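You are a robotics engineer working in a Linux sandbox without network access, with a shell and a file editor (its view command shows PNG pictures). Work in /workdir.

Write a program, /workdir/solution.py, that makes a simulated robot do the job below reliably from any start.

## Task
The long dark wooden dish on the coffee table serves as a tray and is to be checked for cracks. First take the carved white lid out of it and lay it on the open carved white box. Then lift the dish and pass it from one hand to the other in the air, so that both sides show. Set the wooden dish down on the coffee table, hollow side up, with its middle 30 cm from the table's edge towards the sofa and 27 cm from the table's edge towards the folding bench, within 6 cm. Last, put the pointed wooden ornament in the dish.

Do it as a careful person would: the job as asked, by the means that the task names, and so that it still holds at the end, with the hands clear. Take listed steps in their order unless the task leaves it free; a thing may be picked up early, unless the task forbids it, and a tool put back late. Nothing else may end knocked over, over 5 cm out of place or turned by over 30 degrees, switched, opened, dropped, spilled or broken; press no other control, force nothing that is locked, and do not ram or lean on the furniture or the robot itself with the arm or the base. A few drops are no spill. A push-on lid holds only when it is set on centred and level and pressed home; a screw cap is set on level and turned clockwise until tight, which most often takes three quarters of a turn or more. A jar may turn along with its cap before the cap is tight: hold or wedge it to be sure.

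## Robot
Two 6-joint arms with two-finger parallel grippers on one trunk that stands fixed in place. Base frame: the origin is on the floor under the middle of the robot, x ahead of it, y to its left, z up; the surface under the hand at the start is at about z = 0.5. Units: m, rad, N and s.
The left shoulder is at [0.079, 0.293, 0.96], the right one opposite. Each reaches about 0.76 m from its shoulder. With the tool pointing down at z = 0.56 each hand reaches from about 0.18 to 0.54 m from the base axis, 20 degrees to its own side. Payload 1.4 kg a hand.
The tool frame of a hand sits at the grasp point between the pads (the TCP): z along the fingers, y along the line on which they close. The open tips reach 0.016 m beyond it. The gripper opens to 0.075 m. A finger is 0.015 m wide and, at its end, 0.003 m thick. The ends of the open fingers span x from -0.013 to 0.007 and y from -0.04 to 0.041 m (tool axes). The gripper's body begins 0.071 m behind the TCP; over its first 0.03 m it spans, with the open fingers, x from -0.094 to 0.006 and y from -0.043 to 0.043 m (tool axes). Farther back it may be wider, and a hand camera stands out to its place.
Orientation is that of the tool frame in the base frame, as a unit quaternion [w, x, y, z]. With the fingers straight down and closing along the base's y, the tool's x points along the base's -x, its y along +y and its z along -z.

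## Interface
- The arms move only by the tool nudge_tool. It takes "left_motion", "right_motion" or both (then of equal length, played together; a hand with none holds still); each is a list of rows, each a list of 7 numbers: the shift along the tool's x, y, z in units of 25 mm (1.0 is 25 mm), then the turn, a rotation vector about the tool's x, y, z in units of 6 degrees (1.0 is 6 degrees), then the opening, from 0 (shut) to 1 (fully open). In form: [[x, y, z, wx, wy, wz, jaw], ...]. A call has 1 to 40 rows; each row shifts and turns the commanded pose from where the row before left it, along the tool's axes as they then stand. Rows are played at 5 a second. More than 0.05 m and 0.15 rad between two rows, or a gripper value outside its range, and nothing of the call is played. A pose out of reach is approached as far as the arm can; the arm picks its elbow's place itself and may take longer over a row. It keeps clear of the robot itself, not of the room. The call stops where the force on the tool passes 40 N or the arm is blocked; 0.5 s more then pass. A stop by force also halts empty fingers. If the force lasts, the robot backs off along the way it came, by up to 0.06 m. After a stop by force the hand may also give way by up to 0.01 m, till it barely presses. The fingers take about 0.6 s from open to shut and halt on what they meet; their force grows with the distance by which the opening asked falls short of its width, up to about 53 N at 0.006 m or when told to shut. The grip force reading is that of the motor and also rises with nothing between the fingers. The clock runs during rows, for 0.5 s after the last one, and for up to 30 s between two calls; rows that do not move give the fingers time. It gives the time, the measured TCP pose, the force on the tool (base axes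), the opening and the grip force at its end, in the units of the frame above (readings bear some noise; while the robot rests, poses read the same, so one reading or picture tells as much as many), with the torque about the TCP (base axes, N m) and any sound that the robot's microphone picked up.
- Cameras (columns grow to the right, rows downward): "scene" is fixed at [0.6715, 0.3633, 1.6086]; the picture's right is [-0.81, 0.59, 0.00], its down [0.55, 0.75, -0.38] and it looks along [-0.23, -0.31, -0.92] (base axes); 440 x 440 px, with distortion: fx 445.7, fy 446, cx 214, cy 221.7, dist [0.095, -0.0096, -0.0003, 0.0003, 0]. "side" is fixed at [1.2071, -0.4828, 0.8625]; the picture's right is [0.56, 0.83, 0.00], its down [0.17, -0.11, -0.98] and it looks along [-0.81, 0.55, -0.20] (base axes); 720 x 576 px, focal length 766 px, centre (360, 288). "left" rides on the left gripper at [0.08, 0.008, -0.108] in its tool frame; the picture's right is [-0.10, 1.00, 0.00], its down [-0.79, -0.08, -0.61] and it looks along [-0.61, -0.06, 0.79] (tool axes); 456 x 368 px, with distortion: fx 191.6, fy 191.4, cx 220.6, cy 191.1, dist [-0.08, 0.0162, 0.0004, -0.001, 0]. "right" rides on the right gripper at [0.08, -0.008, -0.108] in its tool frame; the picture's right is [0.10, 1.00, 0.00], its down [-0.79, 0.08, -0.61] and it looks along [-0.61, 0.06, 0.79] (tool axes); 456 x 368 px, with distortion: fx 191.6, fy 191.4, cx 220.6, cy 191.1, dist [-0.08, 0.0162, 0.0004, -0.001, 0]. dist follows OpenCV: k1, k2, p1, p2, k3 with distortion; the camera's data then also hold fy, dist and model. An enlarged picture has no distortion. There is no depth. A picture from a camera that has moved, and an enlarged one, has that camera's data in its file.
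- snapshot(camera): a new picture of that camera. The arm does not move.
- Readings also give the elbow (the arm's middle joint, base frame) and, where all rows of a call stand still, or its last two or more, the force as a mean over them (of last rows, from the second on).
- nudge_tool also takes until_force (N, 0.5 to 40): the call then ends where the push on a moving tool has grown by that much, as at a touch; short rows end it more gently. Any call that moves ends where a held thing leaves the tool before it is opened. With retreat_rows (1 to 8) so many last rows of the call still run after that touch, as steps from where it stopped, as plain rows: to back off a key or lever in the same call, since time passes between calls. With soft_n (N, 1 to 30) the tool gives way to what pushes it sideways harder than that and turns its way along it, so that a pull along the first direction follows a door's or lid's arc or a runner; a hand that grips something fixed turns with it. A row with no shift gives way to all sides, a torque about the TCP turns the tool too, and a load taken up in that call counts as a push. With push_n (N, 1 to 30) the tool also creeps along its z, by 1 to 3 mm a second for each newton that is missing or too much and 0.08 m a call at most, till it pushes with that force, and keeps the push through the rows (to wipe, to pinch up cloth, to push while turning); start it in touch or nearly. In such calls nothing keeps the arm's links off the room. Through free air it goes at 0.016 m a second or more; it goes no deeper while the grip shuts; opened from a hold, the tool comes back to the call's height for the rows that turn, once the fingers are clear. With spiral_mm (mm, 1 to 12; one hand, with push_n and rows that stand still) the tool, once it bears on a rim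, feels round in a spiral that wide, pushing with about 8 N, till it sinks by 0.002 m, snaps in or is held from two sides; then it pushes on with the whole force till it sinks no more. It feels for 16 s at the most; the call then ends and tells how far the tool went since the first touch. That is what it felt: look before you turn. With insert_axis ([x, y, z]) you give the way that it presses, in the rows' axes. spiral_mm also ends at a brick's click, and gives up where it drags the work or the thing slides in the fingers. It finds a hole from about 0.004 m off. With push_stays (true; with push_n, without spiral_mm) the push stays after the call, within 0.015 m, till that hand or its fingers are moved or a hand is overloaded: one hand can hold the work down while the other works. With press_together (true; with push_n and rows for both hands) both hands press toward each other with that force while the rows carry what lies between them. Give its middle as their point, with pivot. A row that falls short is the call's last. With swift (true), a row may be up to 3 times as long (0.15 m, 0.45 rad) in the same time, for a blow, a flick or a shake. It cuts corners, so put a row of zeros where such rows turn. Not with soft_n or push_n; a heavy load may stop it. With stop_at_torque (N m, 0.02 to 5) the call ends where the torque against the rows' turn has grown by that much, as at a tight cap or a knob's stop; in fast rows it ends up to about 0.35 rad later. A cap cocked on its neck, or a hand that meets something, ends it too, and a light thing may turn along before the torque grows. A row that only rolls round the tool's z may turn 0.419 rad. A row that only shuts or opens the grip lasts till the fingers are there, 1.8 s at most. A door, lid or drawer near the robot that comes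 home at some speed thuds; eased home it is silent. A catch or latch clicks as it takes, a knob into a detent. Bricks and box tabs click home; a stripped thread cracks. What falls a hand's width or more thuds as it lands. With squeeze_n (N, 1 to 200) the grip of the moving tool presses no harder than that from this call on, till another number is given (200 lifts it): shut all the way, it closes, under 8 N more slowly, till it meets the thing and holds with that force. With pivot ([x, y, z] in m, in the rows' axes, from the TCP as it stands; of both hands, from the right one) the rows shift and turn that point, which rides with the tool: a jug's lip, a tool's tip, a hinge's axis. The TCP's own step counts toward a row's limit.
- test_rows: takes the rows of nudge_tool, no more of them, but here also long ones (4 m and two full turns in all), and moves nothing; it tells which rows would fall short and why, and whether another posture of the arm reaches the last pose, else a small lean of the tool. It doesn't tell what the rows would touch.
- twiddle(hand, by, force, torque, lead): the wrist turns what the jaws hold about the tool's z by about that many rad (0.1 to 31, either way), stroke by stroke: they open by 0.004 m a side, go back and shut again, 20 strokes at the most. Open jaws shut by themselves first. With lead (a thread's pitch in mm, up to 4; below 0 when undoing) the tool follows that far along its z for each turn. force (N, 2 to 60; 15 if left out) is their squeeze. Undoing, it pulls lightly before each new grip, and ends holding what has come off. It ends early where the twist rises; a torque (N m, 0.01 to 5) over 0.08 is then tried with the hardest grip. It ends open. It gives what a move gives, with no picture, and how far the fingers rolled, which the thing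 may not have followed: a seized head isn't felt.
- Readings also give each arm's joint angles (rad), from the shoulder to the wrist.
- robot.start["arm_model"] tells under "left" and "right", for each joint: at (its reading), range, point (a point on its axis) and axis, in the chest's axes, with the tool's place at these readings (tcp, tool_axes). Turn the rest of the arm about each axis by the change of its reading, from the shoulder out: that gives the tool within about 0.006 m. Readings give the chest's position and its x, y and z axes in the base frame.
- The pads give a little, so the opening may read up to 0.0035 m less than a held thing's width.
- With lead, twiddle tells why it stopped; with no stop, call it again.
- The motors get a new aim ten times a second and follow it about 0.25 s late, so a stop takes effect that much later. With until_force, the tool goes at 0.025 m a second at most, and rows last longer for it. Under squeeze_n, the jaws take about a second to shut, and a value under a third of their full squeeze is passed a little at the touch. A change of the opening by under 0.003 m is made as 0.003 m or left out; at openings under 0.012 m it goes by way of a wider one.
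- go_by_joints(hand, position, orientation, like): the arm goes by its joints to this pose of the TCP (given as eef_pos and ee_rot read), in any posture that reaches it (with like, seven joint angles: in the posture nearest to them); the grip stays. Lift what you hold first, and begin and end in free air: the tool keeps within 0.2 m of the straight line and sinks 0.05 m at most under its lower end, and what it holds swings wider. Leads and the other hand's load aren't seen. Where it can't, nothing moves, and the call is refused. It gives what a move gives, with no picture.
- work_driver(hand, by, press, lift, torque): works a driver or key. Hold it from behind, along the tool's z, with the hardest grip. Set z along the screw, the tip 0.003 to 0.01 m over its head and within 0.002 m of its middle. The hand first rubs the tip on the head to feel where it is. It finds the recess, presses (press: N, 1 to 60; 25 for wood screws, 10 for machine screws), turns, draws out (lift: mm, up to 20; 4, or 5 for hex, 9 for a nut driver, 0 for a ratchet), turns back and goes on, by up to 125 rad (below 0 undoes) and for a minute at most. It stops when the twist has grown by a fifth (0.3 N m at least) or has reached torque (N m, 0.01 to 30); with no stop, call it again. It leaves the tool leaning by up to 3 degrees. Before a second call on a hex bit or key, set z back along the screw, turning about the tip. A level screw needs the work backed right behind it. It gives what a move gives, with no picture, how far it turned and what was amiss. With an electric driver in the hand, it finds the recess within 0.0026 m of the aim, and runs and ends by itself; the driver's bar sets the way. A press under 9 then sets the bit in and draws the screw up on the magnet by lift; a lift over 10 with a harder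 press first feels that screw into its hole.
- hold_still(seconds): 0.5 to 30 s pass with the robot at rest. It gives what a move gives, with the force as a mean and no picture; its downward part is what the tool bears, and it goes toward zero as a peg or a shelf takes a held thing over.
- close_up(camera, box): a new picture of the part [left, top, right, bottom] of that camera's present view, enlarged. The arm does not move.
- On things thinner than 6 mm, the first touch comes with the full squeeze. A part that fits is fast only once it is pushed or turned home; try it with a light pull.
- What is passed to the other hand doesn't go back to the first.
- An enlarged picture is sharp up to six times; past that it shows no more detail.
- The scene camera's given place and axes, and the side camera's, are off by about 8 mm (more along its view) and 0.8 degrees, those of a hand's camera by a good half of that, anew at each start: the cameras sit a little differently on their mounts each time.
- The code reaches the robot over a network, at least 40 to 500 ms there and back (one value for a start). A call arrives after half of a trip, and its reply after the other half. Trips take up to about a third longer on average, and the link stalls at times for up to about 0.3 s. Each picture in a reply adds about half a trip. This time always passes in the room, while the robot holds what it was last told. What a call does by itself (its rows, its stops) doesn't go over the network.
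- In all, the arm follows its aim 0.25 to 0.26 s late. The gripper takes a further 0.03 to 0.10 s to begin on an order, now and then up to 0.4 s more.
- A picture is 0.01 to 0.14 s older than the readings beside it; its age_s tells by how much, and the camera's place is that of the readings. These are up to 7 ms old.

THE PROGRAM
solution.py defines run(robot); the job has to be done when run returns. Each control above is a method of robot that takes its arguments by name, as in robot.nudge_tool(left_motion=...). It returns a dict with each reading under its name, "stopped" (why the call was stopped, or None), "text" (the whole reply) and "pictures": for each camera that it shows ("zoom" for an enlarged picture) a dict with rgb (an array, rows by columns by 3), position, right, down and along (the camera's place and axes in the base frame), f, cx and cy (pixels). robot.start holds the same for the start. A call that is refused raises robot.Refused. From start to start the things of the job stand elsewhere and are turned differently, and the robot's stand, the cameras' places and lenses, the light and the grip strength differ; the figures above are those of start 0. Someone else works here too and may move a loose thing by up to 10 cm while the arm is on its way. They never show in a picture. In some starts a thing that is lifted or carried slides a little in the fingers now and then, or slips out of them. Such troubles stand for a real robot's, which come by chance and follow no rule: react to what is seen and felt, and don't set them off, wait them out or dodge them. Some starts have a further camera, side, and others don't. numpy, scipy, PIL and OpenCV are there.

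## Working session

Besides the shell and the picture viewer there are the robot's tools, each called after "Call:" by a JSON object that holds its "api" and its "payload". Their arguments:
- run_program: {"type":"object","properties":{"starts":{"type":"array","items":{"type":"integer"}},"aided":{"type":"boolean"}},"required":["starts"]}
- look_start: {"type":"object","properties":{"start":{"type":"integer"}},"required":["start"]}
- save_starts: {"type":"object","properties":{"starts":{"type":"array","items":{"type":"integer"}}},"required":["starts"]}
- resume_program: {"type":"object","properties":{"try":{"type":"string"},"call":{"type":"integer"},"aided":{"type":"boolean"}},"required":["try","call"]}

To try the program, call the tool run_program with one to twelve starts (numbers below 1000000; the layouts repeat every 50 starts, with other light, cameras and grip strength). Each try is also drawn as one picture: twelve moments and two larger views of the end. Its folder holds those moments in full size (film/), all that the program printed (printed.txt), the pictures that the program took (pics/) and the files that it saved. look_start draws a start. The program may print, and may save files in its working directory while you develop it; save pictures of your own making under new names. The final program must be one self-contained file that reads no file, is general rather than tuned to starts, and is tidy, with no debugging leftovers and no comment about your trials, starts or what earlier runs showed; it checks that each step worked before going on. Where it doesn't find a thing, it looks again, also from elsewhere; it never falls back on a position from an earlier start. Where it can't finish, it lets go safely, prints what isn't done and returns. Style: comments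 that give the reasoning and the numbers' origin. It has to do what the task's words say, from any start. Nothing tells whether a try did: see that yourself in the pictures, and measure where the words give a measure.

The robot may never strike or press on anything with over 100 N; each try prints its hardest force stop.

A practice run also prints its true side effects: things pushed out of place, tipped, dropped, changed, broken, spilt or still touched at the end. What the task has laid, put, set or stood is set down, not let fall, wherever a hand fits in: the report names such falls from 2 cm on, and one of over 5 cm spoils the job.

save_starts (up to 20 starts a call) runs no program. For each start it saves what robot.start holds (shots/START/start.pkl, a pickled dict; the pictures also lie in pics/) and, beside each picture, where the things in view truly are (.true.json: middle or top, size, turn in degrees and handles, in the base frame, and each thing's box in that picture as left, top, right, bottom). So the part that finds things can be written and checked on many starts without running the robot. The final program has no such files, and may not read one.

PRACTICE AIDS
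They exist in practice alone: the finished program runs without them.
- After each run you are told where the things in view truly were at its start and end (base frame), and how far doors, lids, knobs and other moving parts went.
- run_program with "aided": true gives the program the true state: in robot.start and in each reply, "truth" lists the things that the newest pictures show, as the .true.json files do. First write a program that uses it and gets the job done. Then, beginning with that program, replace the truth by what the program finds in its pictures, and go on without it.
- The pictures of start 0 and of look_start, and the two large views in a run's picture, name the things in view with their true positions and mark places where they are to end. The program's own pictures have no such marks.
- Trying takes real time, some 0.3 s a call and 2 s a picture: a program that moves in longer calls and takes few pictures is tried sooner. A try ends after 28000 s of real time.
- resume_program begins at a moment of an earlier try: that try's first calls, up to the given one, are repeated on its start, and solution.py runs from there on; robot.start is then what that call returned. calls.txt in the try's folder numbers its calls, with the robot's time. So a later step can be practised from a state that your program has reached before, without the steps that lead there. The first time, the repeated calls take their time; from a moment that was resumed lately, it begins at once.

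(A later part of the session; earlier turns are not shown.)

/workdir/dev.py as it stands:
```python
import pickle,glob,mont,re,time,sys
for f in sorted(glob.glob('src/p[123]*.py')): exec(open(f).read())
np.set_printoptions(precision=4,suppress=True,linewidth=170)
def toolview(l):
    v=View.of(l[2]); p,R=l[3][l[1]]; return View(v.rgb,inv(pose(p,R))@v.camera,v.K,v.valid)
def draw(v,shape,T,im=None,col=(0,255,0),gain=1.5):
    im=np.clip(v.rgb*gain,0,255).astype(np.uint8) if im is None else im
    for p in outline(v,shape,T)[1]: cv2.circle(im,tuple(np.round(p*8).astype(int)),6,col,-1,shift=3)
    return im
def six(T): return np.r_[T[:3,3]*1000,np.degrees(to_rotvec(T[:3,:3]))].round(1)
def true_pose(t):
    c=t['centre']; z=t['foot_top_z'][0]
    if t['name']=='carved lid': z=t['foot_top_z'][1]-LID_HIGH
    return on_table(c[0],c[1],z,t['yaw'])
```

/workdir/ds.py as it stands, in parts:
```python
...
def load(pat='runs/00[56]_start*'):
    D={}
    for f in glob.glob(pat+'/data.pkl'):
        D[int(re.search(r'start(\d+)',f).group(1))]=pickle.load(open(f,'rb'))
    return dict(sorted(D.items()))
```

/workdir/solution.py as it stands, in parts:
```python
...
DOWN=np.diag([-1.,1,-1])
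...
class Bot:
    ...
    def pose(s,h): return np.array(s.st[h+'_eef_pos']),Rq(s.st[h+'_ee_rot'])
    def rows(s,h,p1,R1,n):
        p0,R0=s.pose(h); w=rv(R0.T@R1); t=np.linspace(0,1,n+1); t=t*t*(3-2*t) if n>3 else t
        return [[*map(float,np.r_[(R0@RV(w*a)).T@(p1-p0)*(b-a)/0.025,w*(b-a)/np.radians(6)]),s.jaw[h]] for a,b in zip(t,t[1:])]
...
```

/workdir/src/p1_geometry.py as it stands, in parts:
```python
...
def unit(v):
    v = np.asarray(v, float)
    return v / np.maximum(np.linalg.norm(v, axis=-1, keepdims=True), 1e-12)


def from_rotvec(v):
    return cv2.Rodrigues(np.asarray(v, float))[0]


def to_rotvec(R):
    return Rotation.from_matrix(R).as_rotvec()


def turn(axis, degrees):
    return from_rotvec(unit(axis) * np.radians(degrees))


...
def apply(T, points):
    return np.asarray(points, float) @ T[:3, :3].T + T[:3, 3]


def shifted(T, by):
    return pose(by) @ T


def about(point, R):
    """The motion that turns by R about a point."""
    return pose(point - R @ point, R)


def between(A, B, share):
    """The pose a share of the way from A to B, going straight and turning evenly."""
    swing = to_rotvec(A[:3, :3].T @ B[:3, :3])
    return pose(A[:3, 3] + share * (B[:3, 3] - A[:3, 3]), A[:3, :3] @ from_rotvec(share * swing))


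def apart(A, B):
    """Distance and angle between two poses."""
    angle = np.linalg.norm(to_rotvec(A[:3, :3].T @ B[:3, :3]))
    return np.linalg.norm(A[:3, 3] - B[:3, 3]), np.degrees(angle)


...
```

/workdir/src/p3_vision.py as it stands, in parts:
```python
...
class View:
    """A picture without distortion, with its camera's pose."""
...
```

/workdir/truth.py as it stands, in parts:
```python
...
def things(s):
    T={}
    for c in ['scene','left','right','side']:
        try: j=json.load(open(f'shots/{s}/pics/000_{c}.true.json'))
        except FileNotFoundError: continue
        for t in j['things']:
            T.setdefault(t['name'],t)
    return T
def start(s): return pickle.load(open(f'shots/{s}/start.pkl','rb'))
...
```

```bash
cd /workdir; cat t2.py t3.py f2.py truth.py ds.py mont.py; cat k2.py | head -80; python -c "
import truth,json
for t in truth.things(0).values() if isinstance(truth.things(0),dict) else truth.things(0): print(t)
d=truth.start(0); print(d.keys()); print(d['arm_model'])"
```

```text
from dev import *
import ds
D=ds.load()
for f in sorted(glob.glob('runs/008*/log.pkl')):
    l=pickle.load(open(f,'rb'))[2]; D[int(re.search(r'start(\d+)',f).group(1))]=({'scene':l[2]},l[4])
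def err(T,Tt,sym): return f"{(T[0,3]-Tt[0,3])*1000:4.0f},{(T[1,3]-Tt[1,3])*1000:4.0f},{(T[2,3]-Tt[2,3])*1000:3.0f},{(heading(T)-heading(Tt)+sym/2)%sym-sym/2:4.0f}"
for s,(P,T) in D.items():
    t0=time.time(); v=View.of(P['scene']); tb=find_table(v); top=T['coffee table']['top']
    out=f"{s:2d} tab {err(tb.T,on_table(top[0]+.021,top[1]-.2,.5),180)} {tb.share:.2f}"
    table=tb.T; z=table[2,3]
    for n,sh,h,step,full,px,key in [('wooden dish',DISH,0,5,180,0.005,'scene wooden dish'),('carved lid',LID,0.033,10,90,0.0025,'scene wooden dish'),('carved box',BOX,BOX_FOOT,10,90,0.0025,'scene carved box'),('jar candle',CANDLE,0,90,90,0.004,None)]:
        C=candidates(v,table,sh,on_table(0,0,z+h),step,full,px); Tt=true_pose(T[n])
        k=[i for i,c in enumerate(C) if apart(c,Tt)[0]<0.045]
        if not k: out+=f' | {n[-4:]} MISS'; continue
        if key in P: f=settle_on(View.of(P[key]),sh,spun(C[k[0]],step,full) if sh is not DISH else [C[k[0]]],0.015,px/2,STANDING)
        else: f=fit([v],sh,C[k[0]],STANDING,spans=(3,2,2))
        out+=f' | {n[-4:]} #{k[0]} {err(f.T,Tt,full)} {f.share:.2f}'
    Tt=true_pose(T['wooden ornament']); C=yellow_spots(v,table); k=[i for i,c in enumerate(C) if np.linalg.norm(c[:2]-Tt[:2,3])<0.05]
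    out+=f' | orn {k}'
    if k and len(P)>1:
        f=settle_on(View.of(P['scene wooden ornament']),ORNAMENT,spun(on_table(*C[k[0]][:2],z),10,360),0.04,0.0015,STANDING,keep=6); out+=f' {err(f.T,Tt,360)} {f.share:.2f}'
    print(out,f'{time.time()-t0:.1f}s')
from dev import *
ims=[]
for f in sorted(glob.glob('runs/007*/log.pkl')):
    L=pickle.load(open(f,'rb')); T=None; print(f)
    for l in L:
        if l[1]!='right' or l[0].startswith('full0.0') or l[0]=='zoom0.1': continue
        v=View.of(l[2]); tool=pose(*l[3]['right']); Tt=true_pose(l[4]['carved lid']); v.hide(gripper_shape(l[5]['right_finger_gap']),tool,8)
        T0=Tt if T is None else T
        t0=time.time()
        ps=[shifted(about(T0[:3,3],turn(Z,a))@T0,unit(T0[:3,3]-v.eye)*d) for a in (-6,0,6) for d in (-0.015,0,0.015)]
        r=settle_on(v,LID,ps,0.04,0.0013,(0.01,0.01,0.01,4,4,4),level=False); T=r.T
        E=inv(tool)@Tt@inv(T)@tool
        print(' ',l[0],f'{r.share:.2f}',r.count,'true tool - read, base axes',((Tt@inv(T)@tool)[:3,3]-tool[:3,3]).round(4)*1000,six(Tt@inv(T))[3:],f'{time.time()-t0:.2f}')
        if l[0] in('zoom0.03','far'): ims.append(draw(v,LID,T))
mont.mont(ims[:4],'v/a.png',4)
from dev import *
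from scipy.optimize import least_squares
L=[]
for l in L:
    if l[1]=='right': v=toolview(l); print(l[0],v.eye,v.camera[:3,2])
Ls=[pickle.load(open(f,'rb')) for f in sorted(glob.glob('runs/008*/log.pkl'))]
G=[]
for L in Ls:
    for ks in ((0,),(1,4)):
        vs=[]
        for k in ks:
            v=toolview(L[k]); gap=L[k][5][L[k][1]+'_finger_gap']
            v.hide(Shape([block(0.052,0.1,-0.1,-0.05,-0.044)],1),np.eye(4)); vs.append((v,gap))
        G.append(vs)
S=FINGER.copy()
def shp(S,gap): return Shape(finger_lofts(gap,S),0.002,greyness,0.2)
Ts=[]
for vs in G:
    v,gap=vs[0]; sh=shp(S,gap)
    T=sweep(v,sh,[np.eye(4)],30,level=False)[0]
    Ts.append(fit([v],sh,T,[.004]*3+[.45]*3,pivot=v.eye,prior=np.eye(4),spans=(8,6,4,3)).T)
# joint fit: outline points as barycentric combinations of corners
def bary(sh,pts):
    E=np.array([(e[0],e[1]) for e in sh._edges]); W=np.zeros((len(pts),len(sh.corners)))
    for i,p in enumerate(pts):
        d=E[:,1]-E[:,0]; t=np.clip(((p-E[:,0])*d).sum(1)/(d*d).sum(1),0,1); k=np.argmin(np.linalg.norm(E[:,0]+t[:,None]*d-p,axis=1))
        W[i,np.argmin(np.linalg.norm(sh.corners-E[k,0],axis=1))]+=1-t[k]; W[i,np.argmin(np.linalg.norm(sh.corners-E[k,1],axis=1))]+=t[k]
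    return W
for it in range(4):
    obs=[]
    for gi,vs in enumerate(G):
        for v,gap in vs:
            sh=shp(S,gap); p,uv,n=outline(v,sh,Ts[gi]); o,h=find_steps(v,sh,uv,n,[6,4,3,3][it]); k=h>0.12
            obs.append((gi,v,gap,bary(sh,p[k]),(uv+o[:,None]*n)[k],n[k]))
    def unpack(x):
        S2=FINGER.copy(); S2[:,[1,2,4]]+=x[:18].reshape(6,3); S2[3:,3]=[0.0005,0.0012,0.002]
        return S2,[shifted(about(G[i][0][0].eye,from_rotvec(y[3:])),y[:3]) for i,y in enumerate(x[21:].reshape(-1,6))]
    def res(x):
        S2,T2=unpack(x); r=[]
        for gi,v,gap,W,q,n in obs:
            e=((v.project(apply(T2[gi],W@np.array(finger_lofts(gap,S2)).reshape(-1,3)))-q)*n).sum(1); r.append(np.sign(e)*np.sqrt(np.log1p(e*e)))
        y=x[21:].reshape(-1,6)
        return np.r_[np.concatenate(r),x[:18]/np.tile([0.004,0.0003,0.003],6),x[18:21]/0.001,(y[:,:3]/0.004).ravel(),(y[:,3:]/0.008).ravel(),y.mean(0)/0.0003]
    if it==0: x=np.r_[np.zeros(21),np.concatenate([np.r_[apply(T,g[0][0].eye)-g[0][0].eye,to_rotvec(T[:3,:3])] for T,g in zip(Ts,G)])]
    r=least_squares(res,x,x_scale=0.002,max_nfev=12); x=r.x; S,Ts=unpack(x); print(np.median(np.abs(r.fun)))
print(S); print(np.array([six(T) for T in Ts]).std(0),np.array([six(T) for T in Ts]).mean(0))
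mont.mont([draw(G[i][k][0],shp(S,G[i][k][1]),Ts[i]) for i,k in ((0,0),(1,0),(1,1),(4,0))],'v/a.png',4)
import json,glob,pickle,numpy as np
def things(s):
    T={}
    for c in ['scene','left','right','side']:
        try: j=json.load(open(f'shots/{s}/pics/000_{c}.true.json'))
        except FileNotFoundError: continue
        for t in j['things']:
            T.setdefault(t['name'],t)
    return T
def start(s): return pickle.load(open(f'shots/{s}/start.pkl','rb'))
if __name__=='__main__':
    names=set()
    for s in range(40):
        T=things(s); d=start(s); names|=set(T)
        def f(n):
            t=T.get(n)
            if not t: return n+' NONE'
            return f"{n.split()[-1]} {t.get('centre',t.get('top'))} {t['yaw']:.0f}"
        print(s,*[f(n) for n in ['coffee table','wooden dish','carved lid','carved box','wooden ornament','jar candle']],sep=' | ')
    print(names)
    for s in range(40):
        T=things(s); d=start(s)
        print(s,d['left_eef_pos'],d['right_eef_pos'],d['chest position'],d['pictures']['scene']['position'],d['pictures']['scene']['f'],list(d['pictures']),[T[n]['size'] for n in ['wooden dish','carved lid','wooden ornament']])
import pickle,glob,re
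def load(pat='runs/00[56]_start*'):
    D={}
    for f in glob.glob(pat+'/data.pkl'):
        D[int(re.search(r'start(\d+)',f).group(1))]=pickle.load(open(f,'rb'))
    return dict(sorted(D.items()))
import sys
from PIL import Image
def mont(files,out,cols=3,w=None):
    ims=[Image.open(f).convert('RGB') if isinstance(f,str) else Image.fromarray(f) for f in files]
    if w: ims=[i.resize((w,int(i.height*w/i.width)),Image.LANCZOS) for i in ims]
    W=max(i.width for i in ims);H=max(i.height for i in ims)
    im=Image.new('RGB',(W*cols,H*((len(ims)+cols-1)//cols)))
    for k,i in enumerate(ims): im.paste(i,(W*(k%cols),H*(k//cols)))
    im.save(out)
if __name__=='__main__':
    mont(sys.argv[4:],sys.argv[1],int(sys.argv[2]),int(sys.argv[3]) or None)
from kin import *
np.set_printoptions(precision=2,suppress=True,linewidth=170)
K=load(); r=K['right']; l=K['left']
def ok(k,p,R):
    best=None
    for q0 in [k.q0]:
        q,e=k.ik(np.array(p),R,q0)
        if e<1e-3:
            P=k.fk(q)[2]; ext=np.linalg.norm(P[3]-P[1])
            return q,ext,k.margin(q).min()
    return None
def fmt(o): return '  --  ' if o is None else f'{o[1]:.3f}/{o[2]:.2f}'
tabs=[(0.42,0.23),(0.42,0.28),(0.42,0.33),(0.42,0.38),(0.47,0.28),(0.47,0.33),(0.47,0.38)]
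print('lid pick / place11 / place101; tilt 10 20 30 40 50')
for tx,ty in tabs:
    lid=np.array([tx+0.075,ty-0.505,0.545]); box=np.array([tx-0.025,ty-0.279,0.57])
    print(tx,ty,[fmt(ok(r,lid,Ry(-a)@DOWN)) for a in (10,20,30,40)],[fmt(ok(r,box,Rz(11)@Ry(-a)@DOWN)) for a in (10,20,30,40,50)],[fmt(ok(r,box,Rz(101)@Ry(-a)@DOWN)) for a in (30,40,50)])
def frame(z,y):
    z=np.array(z,float);z/=np.linalg.norm(z);y=np.array(y,float);y-=z*(y@z);y/=np.linalg.norm(y)
    return np.c_[np.cross(y,z),y,z]
print('dish end, right')
for tx,ty in tabs:
    c=np.array([tx+0.075,ty-0.505,0.5]); D=Rz(60)
    p=c+D@[-0.20,0,0.072]; out=[]
    for sg in (1,-1):
        o=ok(r,p,D@frame([1,0,-0.44],[0,0,sg])); out.append(fmt(o)); 
        if o: out.append(o[0])
    print(tx,ty,out)
print('dish side at goal, left')
for tx,ty in [(0.42,0.23),(0.42,0.38),(0.47,0.28),(0.47,0.38)]:
  for u,obl in [(0,0),(-0.04,0),(-0.04,25),(-0.08,30)]:
    out=[]
    for yaw in (-15,0,15,30,45,60):
        c=np.array([tx+0.02,ty,0.5]); D=Rz(yaw)
        n=np.array([-np.sign(u)*0.466*(abs(u)/0.2165)**0.77,-0.32,1]); a=Rz(obl)@[0,-1,0]; a[2]=-(a@n)
        oo=[ok(l,c+D@[u,0.05,0.03+0.057*(abs(u)/0.2165)**1.77],D@frame(a,n*sg)) for sg in (1,-1)]
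        out.append(fmt(oo[0])+' '+fmt(oo[1]))
    print(tx,ty,u,obl,out)
{'name': 'carved lid', 'centre': [0.545, -0.125, 0.535], 'size': [0.068, 0.068, 0.01], 'yaw': -90.0, 'tilt': 0, 'foot_top_z': [0.53, 0.54], 'box': [123, 193, 159, 227]}
{'name': 'carved box', 'centre': [0.445, 0.101, 0.541], 'size': [0.067, 0.067, 0.025], 'yaw': -79.0, 'tilt': 0, 'foot_top_z': [0.529, 0.554], 'box': [205, 235, 244, 274]}
{'name': 'wooden dish', 'centre': [0.545, -0.125, 0.546], 'size': [0.43, 0.124, 0.093], 'yaw': -120.0, 'tilt': 0, 'foot_top_z': [0.5, 0.593], 'box': [115, 126, 165, 289]}
{'name': 'coffee table', 'top': [0.47, 0.38, 0.5], 'size': [0.3, 0.3], 'yaw': -90.0}
{'name': 'wooden ornament', 'centre': [0.682, 0.157, 0.571], 'size': [0.072, 0.03, 0.142], 'yaw': 158.0, 'tilt': 0, 'foot_top_z': [0.5, 0.642], 'box': [142, 317, 173, 344]}
{'name': 'glass lid', 'centre': [0.414, -0.03, 0.628], 'size': [0.082, 0.082, 0.03], 'yaw': -90.0, 'tilt': 0, 'foot_top_z': [0.613, 0.643], 'box': [185, 177, 220, 210]}
{'name': 'jar candle', 'centre': [0.414, -0.03, 0.562], 'size': [0.1, 0.098, 0.123], 'yaw': 148.0, 'tilt': 0, 'foot_top_z': [0.5, 0.623], 'box': [183, 180, 223, 231]}
{'name': 'glass coaster', 'centre': [0.447, 0.101, 0.526], 'size': [0.088, 0.088, 0.005], 'yaw': -80.0, 'tilt': 0, 'foot_top_z': [0.524, 0.529], 'box': [199, 234, 249, 281]}
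{'name': 'coaster stand', 'centre': [0.447, 0.102, 0.523], 'size': [0.106, 0.106, 0.047], 'yaw': -81.0, 'tilt': 0, 'foot_top_z': [0.5, 0.547], 'box': [194, 232, 254, 288]}
dict_keys(['stopped', 'text', 'time', 'left_eef_pos', 'left_ee_rot', 'left_wrist_force', 'left_wrist_torque', 'left_finger_gap', 'left_grip_force', 'left_joint angles', 'left_elbow', 'right_eef_pos', 'right_ee_rot', 'right_wrist_force', 'right_wrist_torque', 'right_finger_gap', 'right_grip_force', 'right_joint angles', 'right_elbow', 'chest position', 'chest axes', 'pictures', 'arm_model'])
{'left': {'at': [0.36285, 0.42918, 0.0, 1.77168, 0.93742, 1.57621, 0.36425], 'range': [[-2.58309, 3.01942], [-1.53589, 2.05949], [0.0, 0.0], [0.03491, 3.05433], [-1.53589, 1.53589], [0.03491, 3.10669], [-2.05949, 2.05949]], 'point': [[0.06, 0.3, -0.0409], [0.0787, 0.2929, 0.0], [0.0787, 0.2929, 0.0], [0.1814, 0.2539, 0.2401], [0.3995, 0.1711, 0.1442], [0.4367, 0.157, 0.0704], [0.3999, 0.1712, 0.0349]], 'axis': [[0.0, 0.0, -1.0], [0.3549, 0.9349, 0.0], [0.0, 0.0, 0.0], [0.3549, 0.9349, 0.0], [0.3549, 0.9349, 0.0], [0.9349, -0.3549, 0.0035], [-0.0052, -0.0039, 1.0]], 'slides': [False, False, False, False, False, False, False], 'tcp': [0.3566, 0.1716, -0.0963], 'tool_axes': [[-1.0, -0.0014, -0.0052], [-0.0014, 1.0, 0.0039], [0.0052, 0.0039, -1.0]]}, 'right': {'at': [0.48712, 0.61156, 0.0, 1.52524, 0.99414, 1.56486, 0.48433], 'range': [[-2.58309, 3.01942], [-1.53589, 2.05949], [0.0, 0.0], [0.03491, 3.05433], [-1.53589, 1.53589], [0.03491, 3.10669], [-2.05949, 2.05949]], 'point': [[0.06, -0.3, -0.0409], [0.0777, -0.2906, 0.0], [0.0777, -0.2906, 0.0], [0.2116, -0.2197, 0.2161], [0.4228, -0.1078, 0.1354], [0.4584, -0.089, 0.0618], [0.4237, -0.1071, 0.0261]], 'axis': [[0.0, 0.0, 1.0], [-0.4681, 0.8837, 0.0], [0.0, 0.0, 0.0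], [-0.4681, 0.8837, 0.0], [-0.4681, 0.8837, 0.0], [-0.8836, -0.4681, -0.0106], [0.0066, 0.0103, -0.9999]], 'slides': [False, False, False, False, False, False, False], 'tcp': [0.3806, -0.1059, -0.1052], 'tool_axes': [[-1.0, -0.0027, -0.0066], [-0.0028, 0.9999, 0.0102], [0.0066, 0.0103, -0.9999]]}}
```

View /workdir/start0/pics/000_side.png

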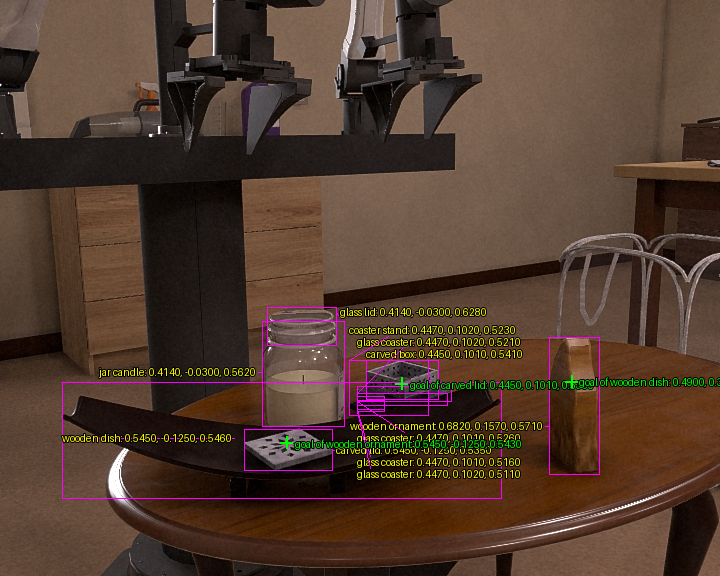

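View /workdir/start0/pics/000_scene.png

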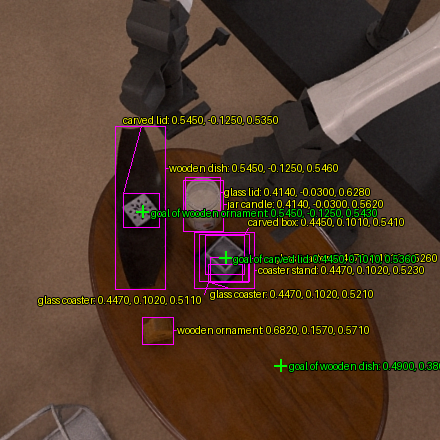

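```bash
cd /workdir; cat > src/p4_linkage.py <<'EOF'


# --------------------------------------------------------------------------------------
# The arms: joint angles for a pose, and the room that a hand takes.
# --------------------------------------------------------------------------------------

class Linkage:
    """An arm turns about the vertical, bends three times in that plane, then swings and
    rolls the hand. That has a closed solution; the lengths come from the robot's model."""

    def __init__(self, model, chest):
        self.used = [k for k, (low, high) in enumerate(model["range"]) if high > low]
        at, self.limits, points, axes = (np.array(model[key], float)[self.used]
                                         for key in ("at", "range", "point", "axis"))
        self.at, self.points, self.axes = at, points + chest, unit(axes)
        self.tool = pose(np.add(model["tcp"], chest),
                         Rotation.from_matrix(np.transpose(model["tool_axes"])).as_matrix())
        self.base, shoulder, elbow, knuckle, swing, roll = self.points
        wrist = roll + self.axes[5] * ((swing - roll) @ self.axes[5])
        self.wrist = apply(inv(self.tool), wrist)
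        self.shoulder = np.linalg.norm((shoulder - self.base)[:2]), shoulder[2]
        self.lengths = np.linalg.norm(np.diff([shoulder, elbow, knuckle, wrist], axis=0), axis=1)
        across = np.cross(Z, unit((wrist - self.base) * (1, 1, 0)))
        z = self.tool[:3, 2]
        self.signs = np.sign(np.sum(self.axes * [Z, across, across, across, np.cross(z, across), z], axis=1))
        self.zero = 0.0
        self.zero = at - self.solve(self.tool)[0]

    def solve(self, T):
        """Joint angles (rad), the places of shoulder, elbow, last bend and wrist, and how
        much further (m) the arm could stretch; below 0 the pose is out of reach."""
        upper, fore, link = self.lengths
        x, y, z = T[:3, :3].T
        wrist = apply(T, self.wrist)
        azimuth = np.arctan2(wrist[1] - self.base[1], wrist[0] - self.base[0])
        out = np.array([np.cos(azimuth), np.sin(azimuth), 0])
        across = np.array([-out[1], out[0], 0])
        pitch = np.arctan2(z @ out, z[2]) % (2 * np.pi)
        knuckle = wrist - link * (np.sin(pitch) * out + np.cos(pitch) * Z)
        shoulder = np.r_[(self.base + self.shoulder[0] * out)[:2], self.shoulder[1]]
        span = knuckle - shoulder
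        reach = np.linalg.norm(span)
        bend = np.arccos(np.clip((reach ** 2 - upper ** 2 - fore ** 2) / (2 * upper * fore), -1, 1))
        lift = (np.arctan2(span @ out, span[2]) % (2 * np.pi)
                - np.arctan2(fore * np.sin(bend), upper + fore * np.cos(bend)))
        elbow = shoulder + upper * (np.sin(lift) * out + np.cos(lift) * Z)
        swing_axis = np.sin(pitch) * Z - np.cos(pitch) * out
        angles = np.array([azimuth, lift, bend, pitch - lift - bend, np.arcsin(np.clip(z @ across, -1, 1)),
                           np.arctan2(swing_axis @ y, -swing_axis @ x)])
        return self.zero + self.signs * angles, np.array([shoulder, elbow, knuckle, wrist]), upper + fore - reach

    def forward(self, angles):
        T = np.eye(4)
        for point, axis, angle in zip(self.points, self.axes, angles - self.at):
            T = T @ about(point, from_rotvec(axis * angle))
        return T @ self.tool

    def ease(self, T):
        """How far a pose is from the arm's limits, in rad; 0.1 m of stretch count as 1 rad."""
        angles, _, spare = self.solve(T)
        return min(np.min(angles - self.limits[:, 0]), np.min(self.limits[:, 1] - angles), 10 * spare)
EOF
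sed -i 's/p\[123\]/p[1-4]/' dev.py
cat > t4.py <<'EOF'
from dev import *
import truth
d=truth.start(0)
for h in ('left','right'):
    k=Linkage(d['arm_model'][h],np.array(d['chest position'])); print(k.zero,k.signs,k.lengths,k.wrist)
    rng=np.random.default_rng(0); E=[]
    for i in range(300):
        q=k.at+rng.uniform(-.6,.6,6); T=k.forward(q); E.append(np.abs(k.solve(T)[0]-q).max())
    print(np.percentile(E,[50,90,100]))
    t0=time.time(); [k.ease(T) for i in range(1000)]; print(time.time()-t0)
EOF
python t4.py
cat > e3.py <<'EOF'
def run(robot):
    st=robot.start; h='right'; log=[]
    def read(st):
        q=st[h+'_ee_rot']; return pose(st[h+'_eef_pos'],Rotation.from_quat([*q[1:],q[0]]).as_matrix())
    cmd=read(st)
    def go(T,n):
        nonlocal cmd,st
        t=np.linspace(0,1,n+1); t=t*t*(3-2*t) if n>3 else t
        P=[between(cmd,T,a) for a in t]; rows=[]
        for a,b in zip(P,P[1:]):
            d=inv(a)@b; rows.append([*map(float,np.r_[d[:3,3]/0.025,np.degrees(to_rotvec(d[:3,:3]))/6]),1.0])
        st=robot.nudge_tool(right_motion=rows); cmd=T
        log.append((cmd,{k:v for k,v in st.items() if k!='pictures'}))
    log.append((cmd,{k:v for k,v in st.items() if k!='pictures'}))
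    T0=pose((0.52,-0.2,0.72),turn(Y,-25)@DOWN)
    go(T0,14)
    for ax in (X,Y,Z):
        for s in (1,-1):
            go(shifted(T0,ax*0.04*s),4); go(T0,4)
    for ax in (X,Z):
        for a in [2,4,6,8,10,12,14,16,14,12,10,8,6,4,2,0]: go(shifted(T0,ax*a/1000),1)
    rng=np.random.default_rng(0)
    for i in range(12):
        go(shifted(about(T0[:3,3],from_rotvec(rng.normal(0,.1,3)))@T0,rng.normal(0,.02,3)),6)
    import pickle; pickle.dump((log,robot.start['arm_model'],robot.start['chest position']),open('log.pkl','wb'))
EOF
cat src/p1* src/p4* e3.py > solution.py
```

```text
[ 0.0001  0.0002  0.2398 -0.2398  1.5707  0.0001] [-1.  1.  1.  1.  1. -1.] [0.264  0.2522 0.0739] [-0.044   0.0001 -0.1663]
[0.0001 0.0001 0.0002]
0.04886198043823242
[-0.      0.0002  0.2401 -0.2403  1.5708 -0.0001] [ 1.  1.  1.  1. -1.  1.] [0.2639 0.2523 0.074 ] [-0.044   0.     -0.1663]
[0.0001 0.0002 0.0003]
0.04859519004821777
```

Call:
{"api": "run_program", "payload": {"starts": [0,7]}}

```text
start 0: the program ran to its end; ended at 69 s after 57 calls; force stops 0; side effects: none; picture: runs/009_start0/film.png
truly, at the start (base frame, m): carved lid middle [0.545, -0.125, 0.535], turned -90.0 degrees; carved box middle [0.445, 0.101, 0.541], turned -79.0 degrees; wooden dish middle [0.545, -0.125, 0.546], turned -120.0 degrees; coffee table top [0.47, 0.38, 0.5], turned -90.0 degrees; wooden ornament middle [0.682, 0.157, 0.571], turned 158.0 degrees; glass lid middle [0.414, -0.03, 0.628], turned -90.0 degrees; jar candle middle [0.414, -0.03, 0.562], turned 148.0 degrees; glass coaster middle [0.447, 0.101, 0.526], turned -80.0 degrees; glass coaster middle [0.447, 0.102, 0.521], turned -81.0 degrees; glass coaster middle [0.447, 0.101, 0.516], turned -80.0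 degrees; glass coaster middle [0.447, 0.102, 0.511], turned -82.0 degrees; coaster stand middle [0.447, 0.102, 0.523], turned -81.0 degrees
truly, at the end (base frame, m): carved lid middle [0.545, -0.125, 0.535], turned -90.0 degrees; carved box middle [0.445, 0.101, 0.541], turned -79.0 degrees; wooden dish middle [0.545, -0.125, 0.546], turned -120.0 degrees; coffee table top [0.47, 0.38, 0.5], turned -90.0 degrees; wooden ornament middle [0.682, 0.157, 0.571], turned 158.0 degrees; glass lid middle [0.414, -0.03, 0.628], turned -90.0 degrees; jar candle middle [0.414, -0.03, 0.562], turned 148.0 degrees; glass coaster middle [0.447, 0.101, 0.526], turned -80.0 degrees; glass coaster middle [0.447, 0.102, 0.521], turned -81.0 degrees; glass coaster middle [0.447, 0.101, 0.516], turned -80.0 degrees; glass coaster middle [0.447, 0.102, 0.511], turned -82.0 degrees; coaster stand middle [0.447, 0.102, 0.523], turned -81.0 degrees

start 7: the program ran to its end; ended at 67 s after 57 calls; force stops 0; side effects: none; picture: runs/009_start7/film.png
truly, at the start (base frame, m): carved lid middle [0.495, -0.175, 0.535], turned -90.0 degrees; carved box middle [0.395, 0.051, 0.541], turned -79.0 degrees; wooden dish middle [0.495, -0.175, 0.546], turned -120.0 degrees; coffee table top [0.42, 0.33, 0.5], turned -90.0 degrees; wooden ornament middle [0.606, 0.092, 0.571], turned 34.0 degrees; glass lid middle [0.364, -0.08, 0.628], turned -90.0 degrees; jar candle middle [0.364, -0.08, 0.562], turned 148.0 degrees; glass coaster middle [0.397, 0.051, 0.526], turned -80.0 degrees; glass coaster middle [0.397, 0.052, 0.521], turned -81.0 degrees; glass coaster middle [0.397, 0.051, 0.516], turned -80.0 degrees; glass coaster middle [0.397, 0.052, 0.511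], turned -82.0 degrees; coaster stand middle [0.397, 0.052, 0.523], turned -81.0 degrees
truly, at the end (base frame, m): carved lid middle [0.495, -0.175, 0.535], turned -90.0 degrees; carved box middle [0.395, 0.051, 0.541], turned -79.0 degrees; wooden dish middle [0.495, -0.175, 0.546], turned -120.0 degrees; coffee table top [0.42, 0.33, 0.5], turned -90.0 degrees; wooden ornament middle [0.606, 0.092, 0.571], turned 34.0 degrees; glass lid middle [0.364, -0.08, 0.628], turned -90.0 degrees; jar candle middle [0.364, -0.08, 0.562], turned 148.0 degrees; glass coaster middle [0.397, 0.051, 0.526], turned -80.0 degrees; glass coaster middle [0.397, 0.052, 0.521], turned -81.0 degrees; glass coaster middle [0.397, 0.051, 0.516], turned -80.0 degrees; glass coaster middle [0.397, 0.052, 0.511], turned -82.0 degrees; coaster stand middle [0.397, 0.052, 0.523], turned -81.0 degrees
```

```bash
cd /workdir; cat > t5.py <<'EOF'
from dev import *
for f in sorted(glob.glob('runs/009*/log.pkl')):
    log,m,c=pickle.load(open(f,'rb')); k=Linkage(m['right'],np.array(c)); print(f); pq=None
    for i,(cmd,st) in enumerate(log):
        q=st['right_ee_rot']; T=pose(st['right_eef_pos'],Rotation.from_quat([*q[1:],q[0]]).as_matrix())
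        qc=k.solve(cmd)[0]; qm=k.solve(T)[0]
        s=''.join('+' if d>1e-3 else '-' if d<-1e-3 else '.' for d in qc-(qc if pq is None else pq)); pq=qc
        if '0' in f[-9] or i<14 or i>45: print(i,s,((qm-qc)*1000).round().astype(int),((T[:3,3]-cmd[:3,3])*1000).round(1),st['right_wrist_force'])
EOF
python t5.py
```

```text
runs/009_start0/log.pkl
0 ...... [0 0 0 0 0 0] [0. 0. 0.] [0.4, -0.3, 0.1]
1 -++-+- [  4 -13   1  10  -2   5] [-0.3  2.6  5. ] [-2.8, -0.6, 1.5]
2 -+-+-- [  3 -13   9  -6   4   5] [1.2 1.1 4.7] [-5.6, -0.4, 1.6]
3 +-+-++ [-4 19 -9  4 -6 -6] [-1.8 -1.6 -6.8] [4.1, 0.6, -1.8]
4 +-+-++ [-3 16 -1  4 -6 -5] [-4.  -1.6 -6.4] [5.0, 0.6, -2.3]
5 -+-+-- [  1 -14  11  -3   2   3] [-0.3  0.3  4. ] [-6.4, -1.2, 2.3]
6 ++-+++ [ -4 -15  15 -10 -10  -7] [ 0.1 -0.7  3.8] [-7.9, -3.4, 3.3]
7 --+--- [ 2 17 -5 10  2  5] [-4.6 -0.4 -7.1] [4.7, 2.0, -2.7]
8 --+--- [ 5 16 -5 12  3  5] [-4.6  1.3 -6.4] [1.3, 0.8, -0.9]
9 ++-+++ [-5 -5 10 -7 -8 -6] [-0.7 -1.6  0.4] [-3.0, -0.7, 1.2]
10 .--+.. [-2 15  9 -6 -8 -5] [-5.1 -0.9 -8.7] [2.2, 0.4, -2.8]
11 .++-.. [ -3 -12   0   9  -9  -5] [0.7 0.1 4.8] [-1.5, -0.9, 2.0]
12 .+--.. [ -4 -12   9   7  -9  -5] [-1.8 -0.8  3.1] [-4.4, -1.4, 2.8]
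13 .-++.. [-1 19 -4 -7 -7 -4] [-1.4  0.1 -7.1] [2.9, -0.2, -3.1]
14 -+-+.. [ 0 14  7 -7 -6 -3] [-4.7 -0.4 -7.7] [-0.8, -0.4, -1.3]
15 -+-+.. [-1  9  6 -3 -8 -3] [-4.  -0.3 -5.3] [-1.8, -1.2, -1.7]
16 -+-+.. [-1  2 13 -7 -7 -1] [-4.  -0.4 -3.6] [-3.7, -1.3, -0.9]
17 .+-+.. [ 0 -3  9 -6 -6 -1] [-1.6  0.7 -0.4] [-2.6, -0.9, 0.4]
18 .+-+.. [-1 -9  9 -7 -7 -1] [-0.1  0.9  2.3] [-3.0, 0.0, 1.0]
19 .+-+.. [  2 -13  10  -8  -5   1] [0.6 2.1 3.9] [-1.4, -0.5, -0.2]
20 .+-+.. [  1 -13  11  -7  -4   1] [-0.1  1.1  3.4] [-7.2, -0.6, 4.4]
21 .+-+.. [  1 -16  17 -12  -5   2] [-0.5  1.4  3.8] [-5.3, -0.5, 1.7]
22 .-+-.. [  1 -10   4  -5  -5   2] [1.5 1.9 3.9] [-2.9, 0.2, 0.7]
23 .-+-.. [  0  -2 -10   6  -5   1] [2.9 1.6 3.2] [1.5, 0.9, 0.4]
24 .-+-.. [-1  2 -7  7 -7 -1] [0.6 0.9 0.5] [2.3, 0.9, 0.7]
25 .-+-.. [ 0  8 -8 10 -6  0] [-1.2  0.8 -2.3] [6.8, 1.1, -2.9]
26 .-+-.. [ 1 12 -4  8 -6 -1] [-3.4  0.5 -5.1] [7.4, 1.3, -3.6]
27 +-+-.. [-1 14 -2  6 -5 -3] [-4.2 -0.6 -6.3] [7.4, 1.7, -2.8]
28 +-+-.. [-1 17 -8 11 -6 -3] [-3.8 -0.4 -6.6] [8.1, 1.7, -3.7]
29 +-+-.. [ -1  18 -10  12  -6  -3] [-3.4 -0.5 -6.6] [7.3, 0.1, -4.2]
30 .-.+.. [-2 21 -7  4 -8 -4] [-3.1 -0.7 -8. ] [2.6, 0.6, -3.0]
31 .-.+.. [-3 17 -6  1 -7 -5] [-1.9 -0.8 -6.3] [2.7, 1.0, -2.2]
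32 .-.+.. [-2 19 -6 -1 -8 -4] [-1.9 -0.1 -6.9] [4.1, 0.6, -4.0]
33 .-.+.. [-3 17 -5 -5 -7 -3] [-0.9 -0.4 -6.3] [1.3, 0.3, -2.8]
34 .-.+.. [-3 14 -1 -9 -6 -3] [-0.6 -0.4 -5.5] [3.8, 0.5, -2.5]
35 .-.+.. [-2 18 -3 -5 -8 -4] [-1.6 -0.4 -7.1] [8.4, 1.4, -3.9]
36 .-.+.. [-3 20 -4 -6 -8 -5] [-1.4 -0.7 -7.6] [3.9, 0.5, -2.4]
37 .-.+.. [-2 21 -5 -4 -8 -4] [-1.9 -0.2 -8.1] [-1.2, -0.4, -2.0]
38 .+.-.. [-3 16 -2 -2 -7 -5] [-2.4 -1.  -6.6] [1.8, 0.1, -0.8]
39 .+.-.. [-2 11 -2  4 -6 -4] [-2.5 -0.5 -4.6] [3.3, 0.1, -1.0]
40 .+.-.. [-2  7 -3  9 -6 -4] [-2.4 -0.6 -2.8] [-0.3, -0.4, 0.2]
41 .+.-.. [-3  2 -3  7 -7 -3] [-0.8 -0.6 -0.5] [1.7, -0.7, 0.6]
42 .+.-.. [-3 -4 -1  4 -8 -3] [ 0.3 -0.2  1.6] [0.8, 0.5, 0.5]
43 .+.-.. [-3 -8 -1  6 -8 -6] [ 0.8 -0.4  3.3] [0.6, -0.7, 1.2]
44 .+.-.. [ -3 -12   0   5  -9  -6] [1.6 0.1 5.2] [-0.9, -1.5, 2.2]
45 .+.-.. [ -3 -11  -1   9  -7  -3] [0.8 0.  4.5] [2.0, -0.7, 0.5]
46 --+--- [ 2 18 -3  3  5  6] [-3.4 -0.2 -7.2] [1.4, 0.6, -2.6]
47 --++-+ [ 3 18 -7 -5  4 -7] [-0.5  0.1 -6.1] [5.4, 0.9, -3.1]
48 ++--++ [ -6 -11   7  -1 -11  -4] [-0.1 -1.1  2.5] [-3.8, -2.3, 3.1]
49 -+-+-- [  3 -15  14  -9   7   6] [0.6 0.7 4.2] [-9.2, -1.2, 1.8]
50 +-+-++ [-4 18 -9 13  0 -2] [-3.3 -2.6 -6.6] [2.5, 0.9, 0.1]
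51 ++-++- [ -3 -16  12  -4  -6   4] [ 0.3 -0.2  4.7] [-5.0, -1.3, 1.5]
52 ---+-- [ 4  7  9 -4  7 10] [-4.2  0.6 -5.6] [-6.6, 0.1, 0.6]
53 +-++-+ [-1 15 -3 -7 11 -7] [ 0.5 -2.7 -5.7] [4.4, 0.9, -2.1]
54 -++--- [ 6 -2 -6  8  7  7] [0.5 1.9 1.6] [-3.7, -0.4, 0.9]
55 ++--+- [ -4 -17  15  -1  -2   2] [-1.1 -1.5  4.3] [-7.7, -1.2, 3.6]
56 +-+--- [ -5  16 -11  21   1   6] [-3.4 -3.2 -6.2] [3.9, 1.1, -2.7]
57 ---+-+ [ 5 13  2  5  7 -8] [-5.  -0.1 -5.9] [0.2, 1.0, -1.8]
runs/009_start7/log.pkl
0 ...... [0 0 0 0 0 0] [0. 0. 0.] [0.0, 0.2, -0.3]
1 -+--+- [ 0 -9 -2 18 -2  5] [-1.3  0.5  3.5] [-4.4, 0.0, 2.0]
2 -+-+-- [ 6 -8  1  1  5  9] [0.9 3.  3.8] [-7.0, -1.1, 2.2]
3 +-+-++ [ -1  16 -11  12   0   0] [-2.3 -0.9 -5.4] [5.3, 1.6, -1.9]
4 +-+-++ [  2  20 -12  11  -4   0] [-2.5  0.9 -6. ] [5.7, 1.7, -3.1]
5 -+-+-- [  5 -11  12  -7   5   8] [-0.9  1.9  2.5] [-8.6, -1.8, 3.2]
6 ++-+++ [ -2 -10   8  -7  -7  -5] [0.8 0.3 3.1] [-4.3, -2.0, 1.9]
7 --+--- [ 4 17 -6  8  8  7] [-3.7 -0.1 -6.7] [7.4, 2.2, -4.0]
8 --+--- [ 4 17 -6  8 10  7] [-3.5  0.2 -6.3] [4.4, 0.6, -1.7]
9 ++-+++ [-3 -4  7 -4 -6 -6] [-0.9 -1.   0.2] [-2.6, -1.2, 0.2]
10 .--+.. [-3 16 10 -9 -8 -7] [-4.6 -1.5 -9. ] [3.1, 0.5, -3.1]
11 .++-.. [ -2 -15  -2  12  -6  -3] [1.3 0.4 6.4] [-0.9, -0.2, 2.0]
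12 .+--.. [ -1 -14  12   6  -4  -4] [-2.6 -0.5  3.1] [-4.0, -1.1, 2.2]
13 .-++.. [ -2  11   1 -12  -6  -5] [-0.1 -0.1 -4.4] [1.7, -0.5, -1.5]
46 --+--- [ 2 16 -9  6  2  6] [-1.4  0.5 -5.1] [3.8, 1.0, -3.1]
47 --++-+ [ 4 18 -8 -1  7 -2] [-0.9  0.4 -5.8] [3.4, 1.1, -2.0]
48 ++--++ [ -3 -11   6   5  -7  -1] [-0.8 -0.8  2.8] [-4.6, -2.0, 1.5]
49 -+-+-- [  2 -12  12  -7   0   7] [0.1 1.5 3.2] [-10.1, -1.1, 3.1]
50 +-+-++ [ -4  17 -10  15  -1  -6] [-3.1 -2.6 -5.9] [5.2, -0.6, -2.2]
51 ++-++- [ -6 -13   8  -2 -15   3] [0.4 0.1 3.6] [-4.9, -1.6, 1.3]
52 ---+-- [ 4 13  4 -3 10  6] [-3.9  0.1 -7.1] [-1.2, 1.3, -1.1]
53 +-++-+ [-3 11 -1 -6 10 -8] [ 0.3 -3.5 -4.8] [9.0, 1.8, -3.5]
54 -++--- [  5 -10   1   0  11   6] [1.8 1.2 4. ] [4.3, 1.1, 0.5]
55 ++--+- [ 0 -8  1  7 -5  7] [-0.4  1.2  2.7] [-6.1, -2.2, 2.2]
56 +-+--- [-1 14  1  2  9  9] [-3.8 -2.8 -6.3] [3.6, 0.9, -2.2]
57 ---+-+ [  3  14   0   6   6 -10] [-4.6 -1.1 -6.2] [2.7, 1.0, -3.1]
```

```bash
cd /workdir
python - <<'EOF'
import pickle,numpy as np
L=pickle.load(open('/workdir/runs/007_start0/log.pkl','rb'))
for l in L[:5]: print(l[0],l[1],{k:(np.round(v,4) if k!='rgb' and not isinstance(v,str) else '') for k,v in l[2].items()})
EOF
cat > src/p5_arm.py <<'EOF'


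class Setback(Exception):
    """A step did not work out. The hands let go safely and the table is looked at anew."""


class Link:
    """The robot, with its newest readings."""

    def __init__(self, robot):
        self.robot, self.readings = robot, robot.start

    def nudge(self, **arguments):
        try:
            self.readings = self.robot.nudge_tool(**arguments)
        except self.robot.Refused as refusal:
            raise Setback(f"a move was refused: {refusal}") from refusal
        return self.readings["stopped"]

    def picture(self, camera, box=None):
        if box is None:
            return View.of(self.robot.snapshot(camera=camera)["pictures"][camera])
        reply = self.robot.close_up(camera=camera, box=[int(b) for b in box])
        return View.of(reply["pictures"]["zoom"])


# A joint comes to rest this far (rad) short of its aim, whichever way it last went:
# half the dead band seen in the joint readings when a move is reversed.
FRICTION = np.array([4, 15, 10, 8, 7, 6]) / 1000
BRISK, STEADY, GENTLE = 0.03, 0.018, 0.005  # mean step of a row, m; 1 m goes with 3 rad


class Arm:
    """One arm. `read` is the tool's pose by the motors, `pose` the best belief of where it
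    truly is among the things on the table."""

    def __init__(self, link, name):
        self.link, self.name = link, name
        start = link.robot.start
        self.linkage = Linkage(start["arm_model"][name], np.array(start["chest position"]))
        self.aim, self.sag, self.opening = self.read, np.zeros(6), 1.0
        self.offset, self.skew = np.zeros(3), np.eye(3)
        self.lens = View.of(start["pictures"][name])
        self.mount = inv(self.read) @ self.lens.camera

    def reading(self, key):
        return self.link.readings[f"{self.name}_{key}"]

    @property
    def read(self):
        w, x, y, z = self.reading("ee_rot")
        return pose(self.reading("eef_pos"), Rotation.from_quat([x, y, z, w]).as_matrix())

    @property
    def pose(self):
        return shifted(self.read @ pose(R=self.skew), self.offset)

    @property
    def gap(self):
        return self.reading("finger_gap")

    def as_read(self, T):
        return shifted(T @ pose(R=self.skew.T), -self.offset)

    def is_at(self, T):
        """Take note that the tool is truly at T."""
        read = self.read
        self.offset, self.skew = T[:3, 3] - read[:3, 3], read[:3, :3].T @ T[:3, :3]

    def angles(self, T):
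        return self.linkage.solve(self.as_read(T))[0]

    def ease(self, T):
        return self.linkage.ease(self.as_read(T))

    def way(self, A, B, shares, straight):
        """Poses from A to B, in a straight line or with all joints turning evenly."""
        if straight:
            return [between(A, B, share) for share in shares]
        a, b = self.angles(A), self.angles(B)
        return [shifted(self.linkage.forward(a + share * (b - a)) @ pose(R=self.skew), self.offset)
                for share in shares]

    def move(self, goal, step=STEADY, straight=True, free=True):
        """Go to a pose, easing in and out. Each joint's aim leads by its friction, and by
        the sag that earlier moves through free air have shown."""
        distance, angle = apart(self.pose, goal)
        count = int(np.ceil(max(distance, np.radians(angle) / 3) / step)) + 1
        shares = np.linspace(0, 1, count + 1)[1:]
        rest = self.angles(self.pose)
        lead = np.clip(self.linkage.solve(self.aim)[0] - rest - self.sag, -FRICTION, FRICTION)
        aims, moved = [self.aim], np.zeros(6, bool)
        for T in self.way(self.pose, goal, shares ** 2 * (3 - 2 * shares), straight):
            ahead = self.angles(T) - rest
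            moving = np.abs(ahead) > 0.0015  # less than this is within the friction's scatter
            lead = np.where(moving, np.sign(ahead) * FRICTION, lead)
            rest, moved = rest + ahead * moving, moved | moving
            aims.append(self.linkage.forward(rest + lead + self.sag))
        self._play(aims)
        if free:
            self.sag += 0.6 * moved * np.clip(rest - self.angles(self.pose), -0.03, 0.03)

    def _play(self, aims):
        rows = []
        for A, B in zip(aims, aims[1:]):
            distance, angle = apart(A, B)
            parts = int(max(distance / 0.048, angle / 8.3)) + 1  # a row: 0.05 m, 8.6 degrees
            for k in range(parts):
                change = inv(between(A, B, k / parts)) @ between(A, B, (k + 1) / parts)
                rows.append([*(change[:3, 3] / 0.025).tolist(),
                             *(np.degrees(to_rotvec(change[:3, :3])) / 6).tolist(), self.opening])
        for first in range(0, len(rows), 40):
            stopped = self.link.nudge(**{f"{self.name}_motion": rows[first:first + 40]})
            if stopped:
                self.aim, self.sag = self.read, np.zeros(6)
                raise Setback(f"the {self.name} arm was stopped: {stopped}")
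        self.aim = aims[-1]

    def settle(self, goal, within=0.0012):
        """Go to a pose nearby and work off what is left."""
        for _ in range(3):
            if apart(self.pose, goal)[0] < within and apart(self.pose, goal)[1] < 0.7:
                break
            self.move(goal, GENTLE)

    def grip(self, gap):
        self.opening = float(np.clip(gap / JAW, 0, 1))
        self._play([self.aim, self.aim])
EOF
cat > e4.py <<'EOF'
def run(robot):
    import pickle
    link=Link(robot); a=Arm(link,'right'); out=[]; f=open('dbg.txt','w')
    def go(T,*x,**k):
        a.move(T,*x,**k); e=(a.pose[:3,3]-T[:3,3])*1000; s=f'{e.round(1)} {apart(a.pose,T)[1]:.1f}'
        t=link.readings['time']; a.settle(T); print(s,'->',((a.pose[:3,3]-T[:3,3])*1000).round(1),f"{link.readings['time']-t:.1f}",(a.sag*1000).round(),file=f)
    for R in (turn(Z,55)@DOWN,turn(Z,-35)@DOWN):
        go(pose((0.42,-0.27,0.68),R),BRISK,False); out.append((robot.close_up(camera='side',box=[0,0,400,320])['pictures']['zoom'],a.pose,robot.snapshot(camera='side')['pictures']['side']))
    pickle.dump(out,open('log.pkl','wb'))
    T0=pose((0.52,-0.2,0.72),turn(Y,-25)@DOWN); go(T0)
    rng=np.random.default_rng(0)
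    for i in range(8):
        go(shifted(about(T0[:3,3],from_rotvec(rng.normal(0,.03,3)))@T0,rng.normal(0,.004 if i>3 else 0.02,3)),GENTLE)
EOF
cat src/p[1-5]* e4.py > solution.py
```

```text
far right {'position': array([ 0.3718, -0.1862,  0.7913]), 'right': array([-0.0802,  0.9959, -0.0406]), 'down': array([0.3771, 0.0681, 0.9236]), 'along': array([ 0.9227,  0.0588, -0.3811]), 'f': np.float64(191.6), 'cx': np.float64(220.6), 'cy': np.float64(191.1), 'fy': np.float64(191.4), 'dist': array([-0.08  ,  0.0162,  0.0004, -0.001 ,  0.    ]), 'model': '', 'age_s': np.float64(0.078), 'rgb': ''}
full0.1 right {'position': array([ 0.4134, -0.1331,  0.688 ]), 'right': array([-0.0837,  0.9953, -0.0486]), 'down': array([0.3736, 0.0766, 0.9244]), 'along': array([ 0.9238,  0.0592, -0.3783]), 'f': np.float64(191.6), 'cx': np.float64(220.6), 'cy': np.float64(191.1), 'fy': np.float64(191.4), 'dist': array([-0.08  ,  0.0162,  0.0004, -0.001 ,  0.    ]), 'model': '', 'age_s': np.float64(0.108), 'rgb': ''}
zoom0.1 right {'position': array([ 0.4134, -0.1331,  0.6879]), 'right': array([-0.0837,  0.9953, -0.0486]), 'down': array([0.3736, 0.0766, 0.9244]), 'along': array([ 0.9238,  0.0592, -0.3783]), 'f': np.float64(361.2), 'cx': np.float64(218.0), 'cy': np.float64(204.0), 'age_s': np.float64(0.101), 'rgb': ''}
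full0.05 right {'position': array([ 0.414 , -0.1332,  0.6376]), 'right': array([-0.0823,  0.9955, -0.0469]), 'down': array([0.3683, 0.0742, 0.9267]), 'along': array([ 0.926 ,  0.059 , -0.3728]), 'f': np.float64(191.6), 'cx': np.float64(220.6), 'cy': np.float64(191.1), 'fy': np.float64(191.4), 'dist': array([-0.08  ,  0.0162,  0.0004, -0.001 ,  0.    ]), 'model': '', 'age_s': np.float64(0.083), 'rgb': ''}
zoom0.05 right {'position': array([ 0.414 , -0.1332,  0.6376]), 'right': array([-0.0822,  0.9955, -0.047 ]), 'down': array([0.3683, 0.0742, 0.9267]), 'along': array([ 0.926 ,  0.0589, -0.3727]), 'f': np.float64(361.2), 'cx': np.float64(218.0), 'cy': np.float64(204.0), 'age_s': np.float64(0.106), 'rgb': ''}
```

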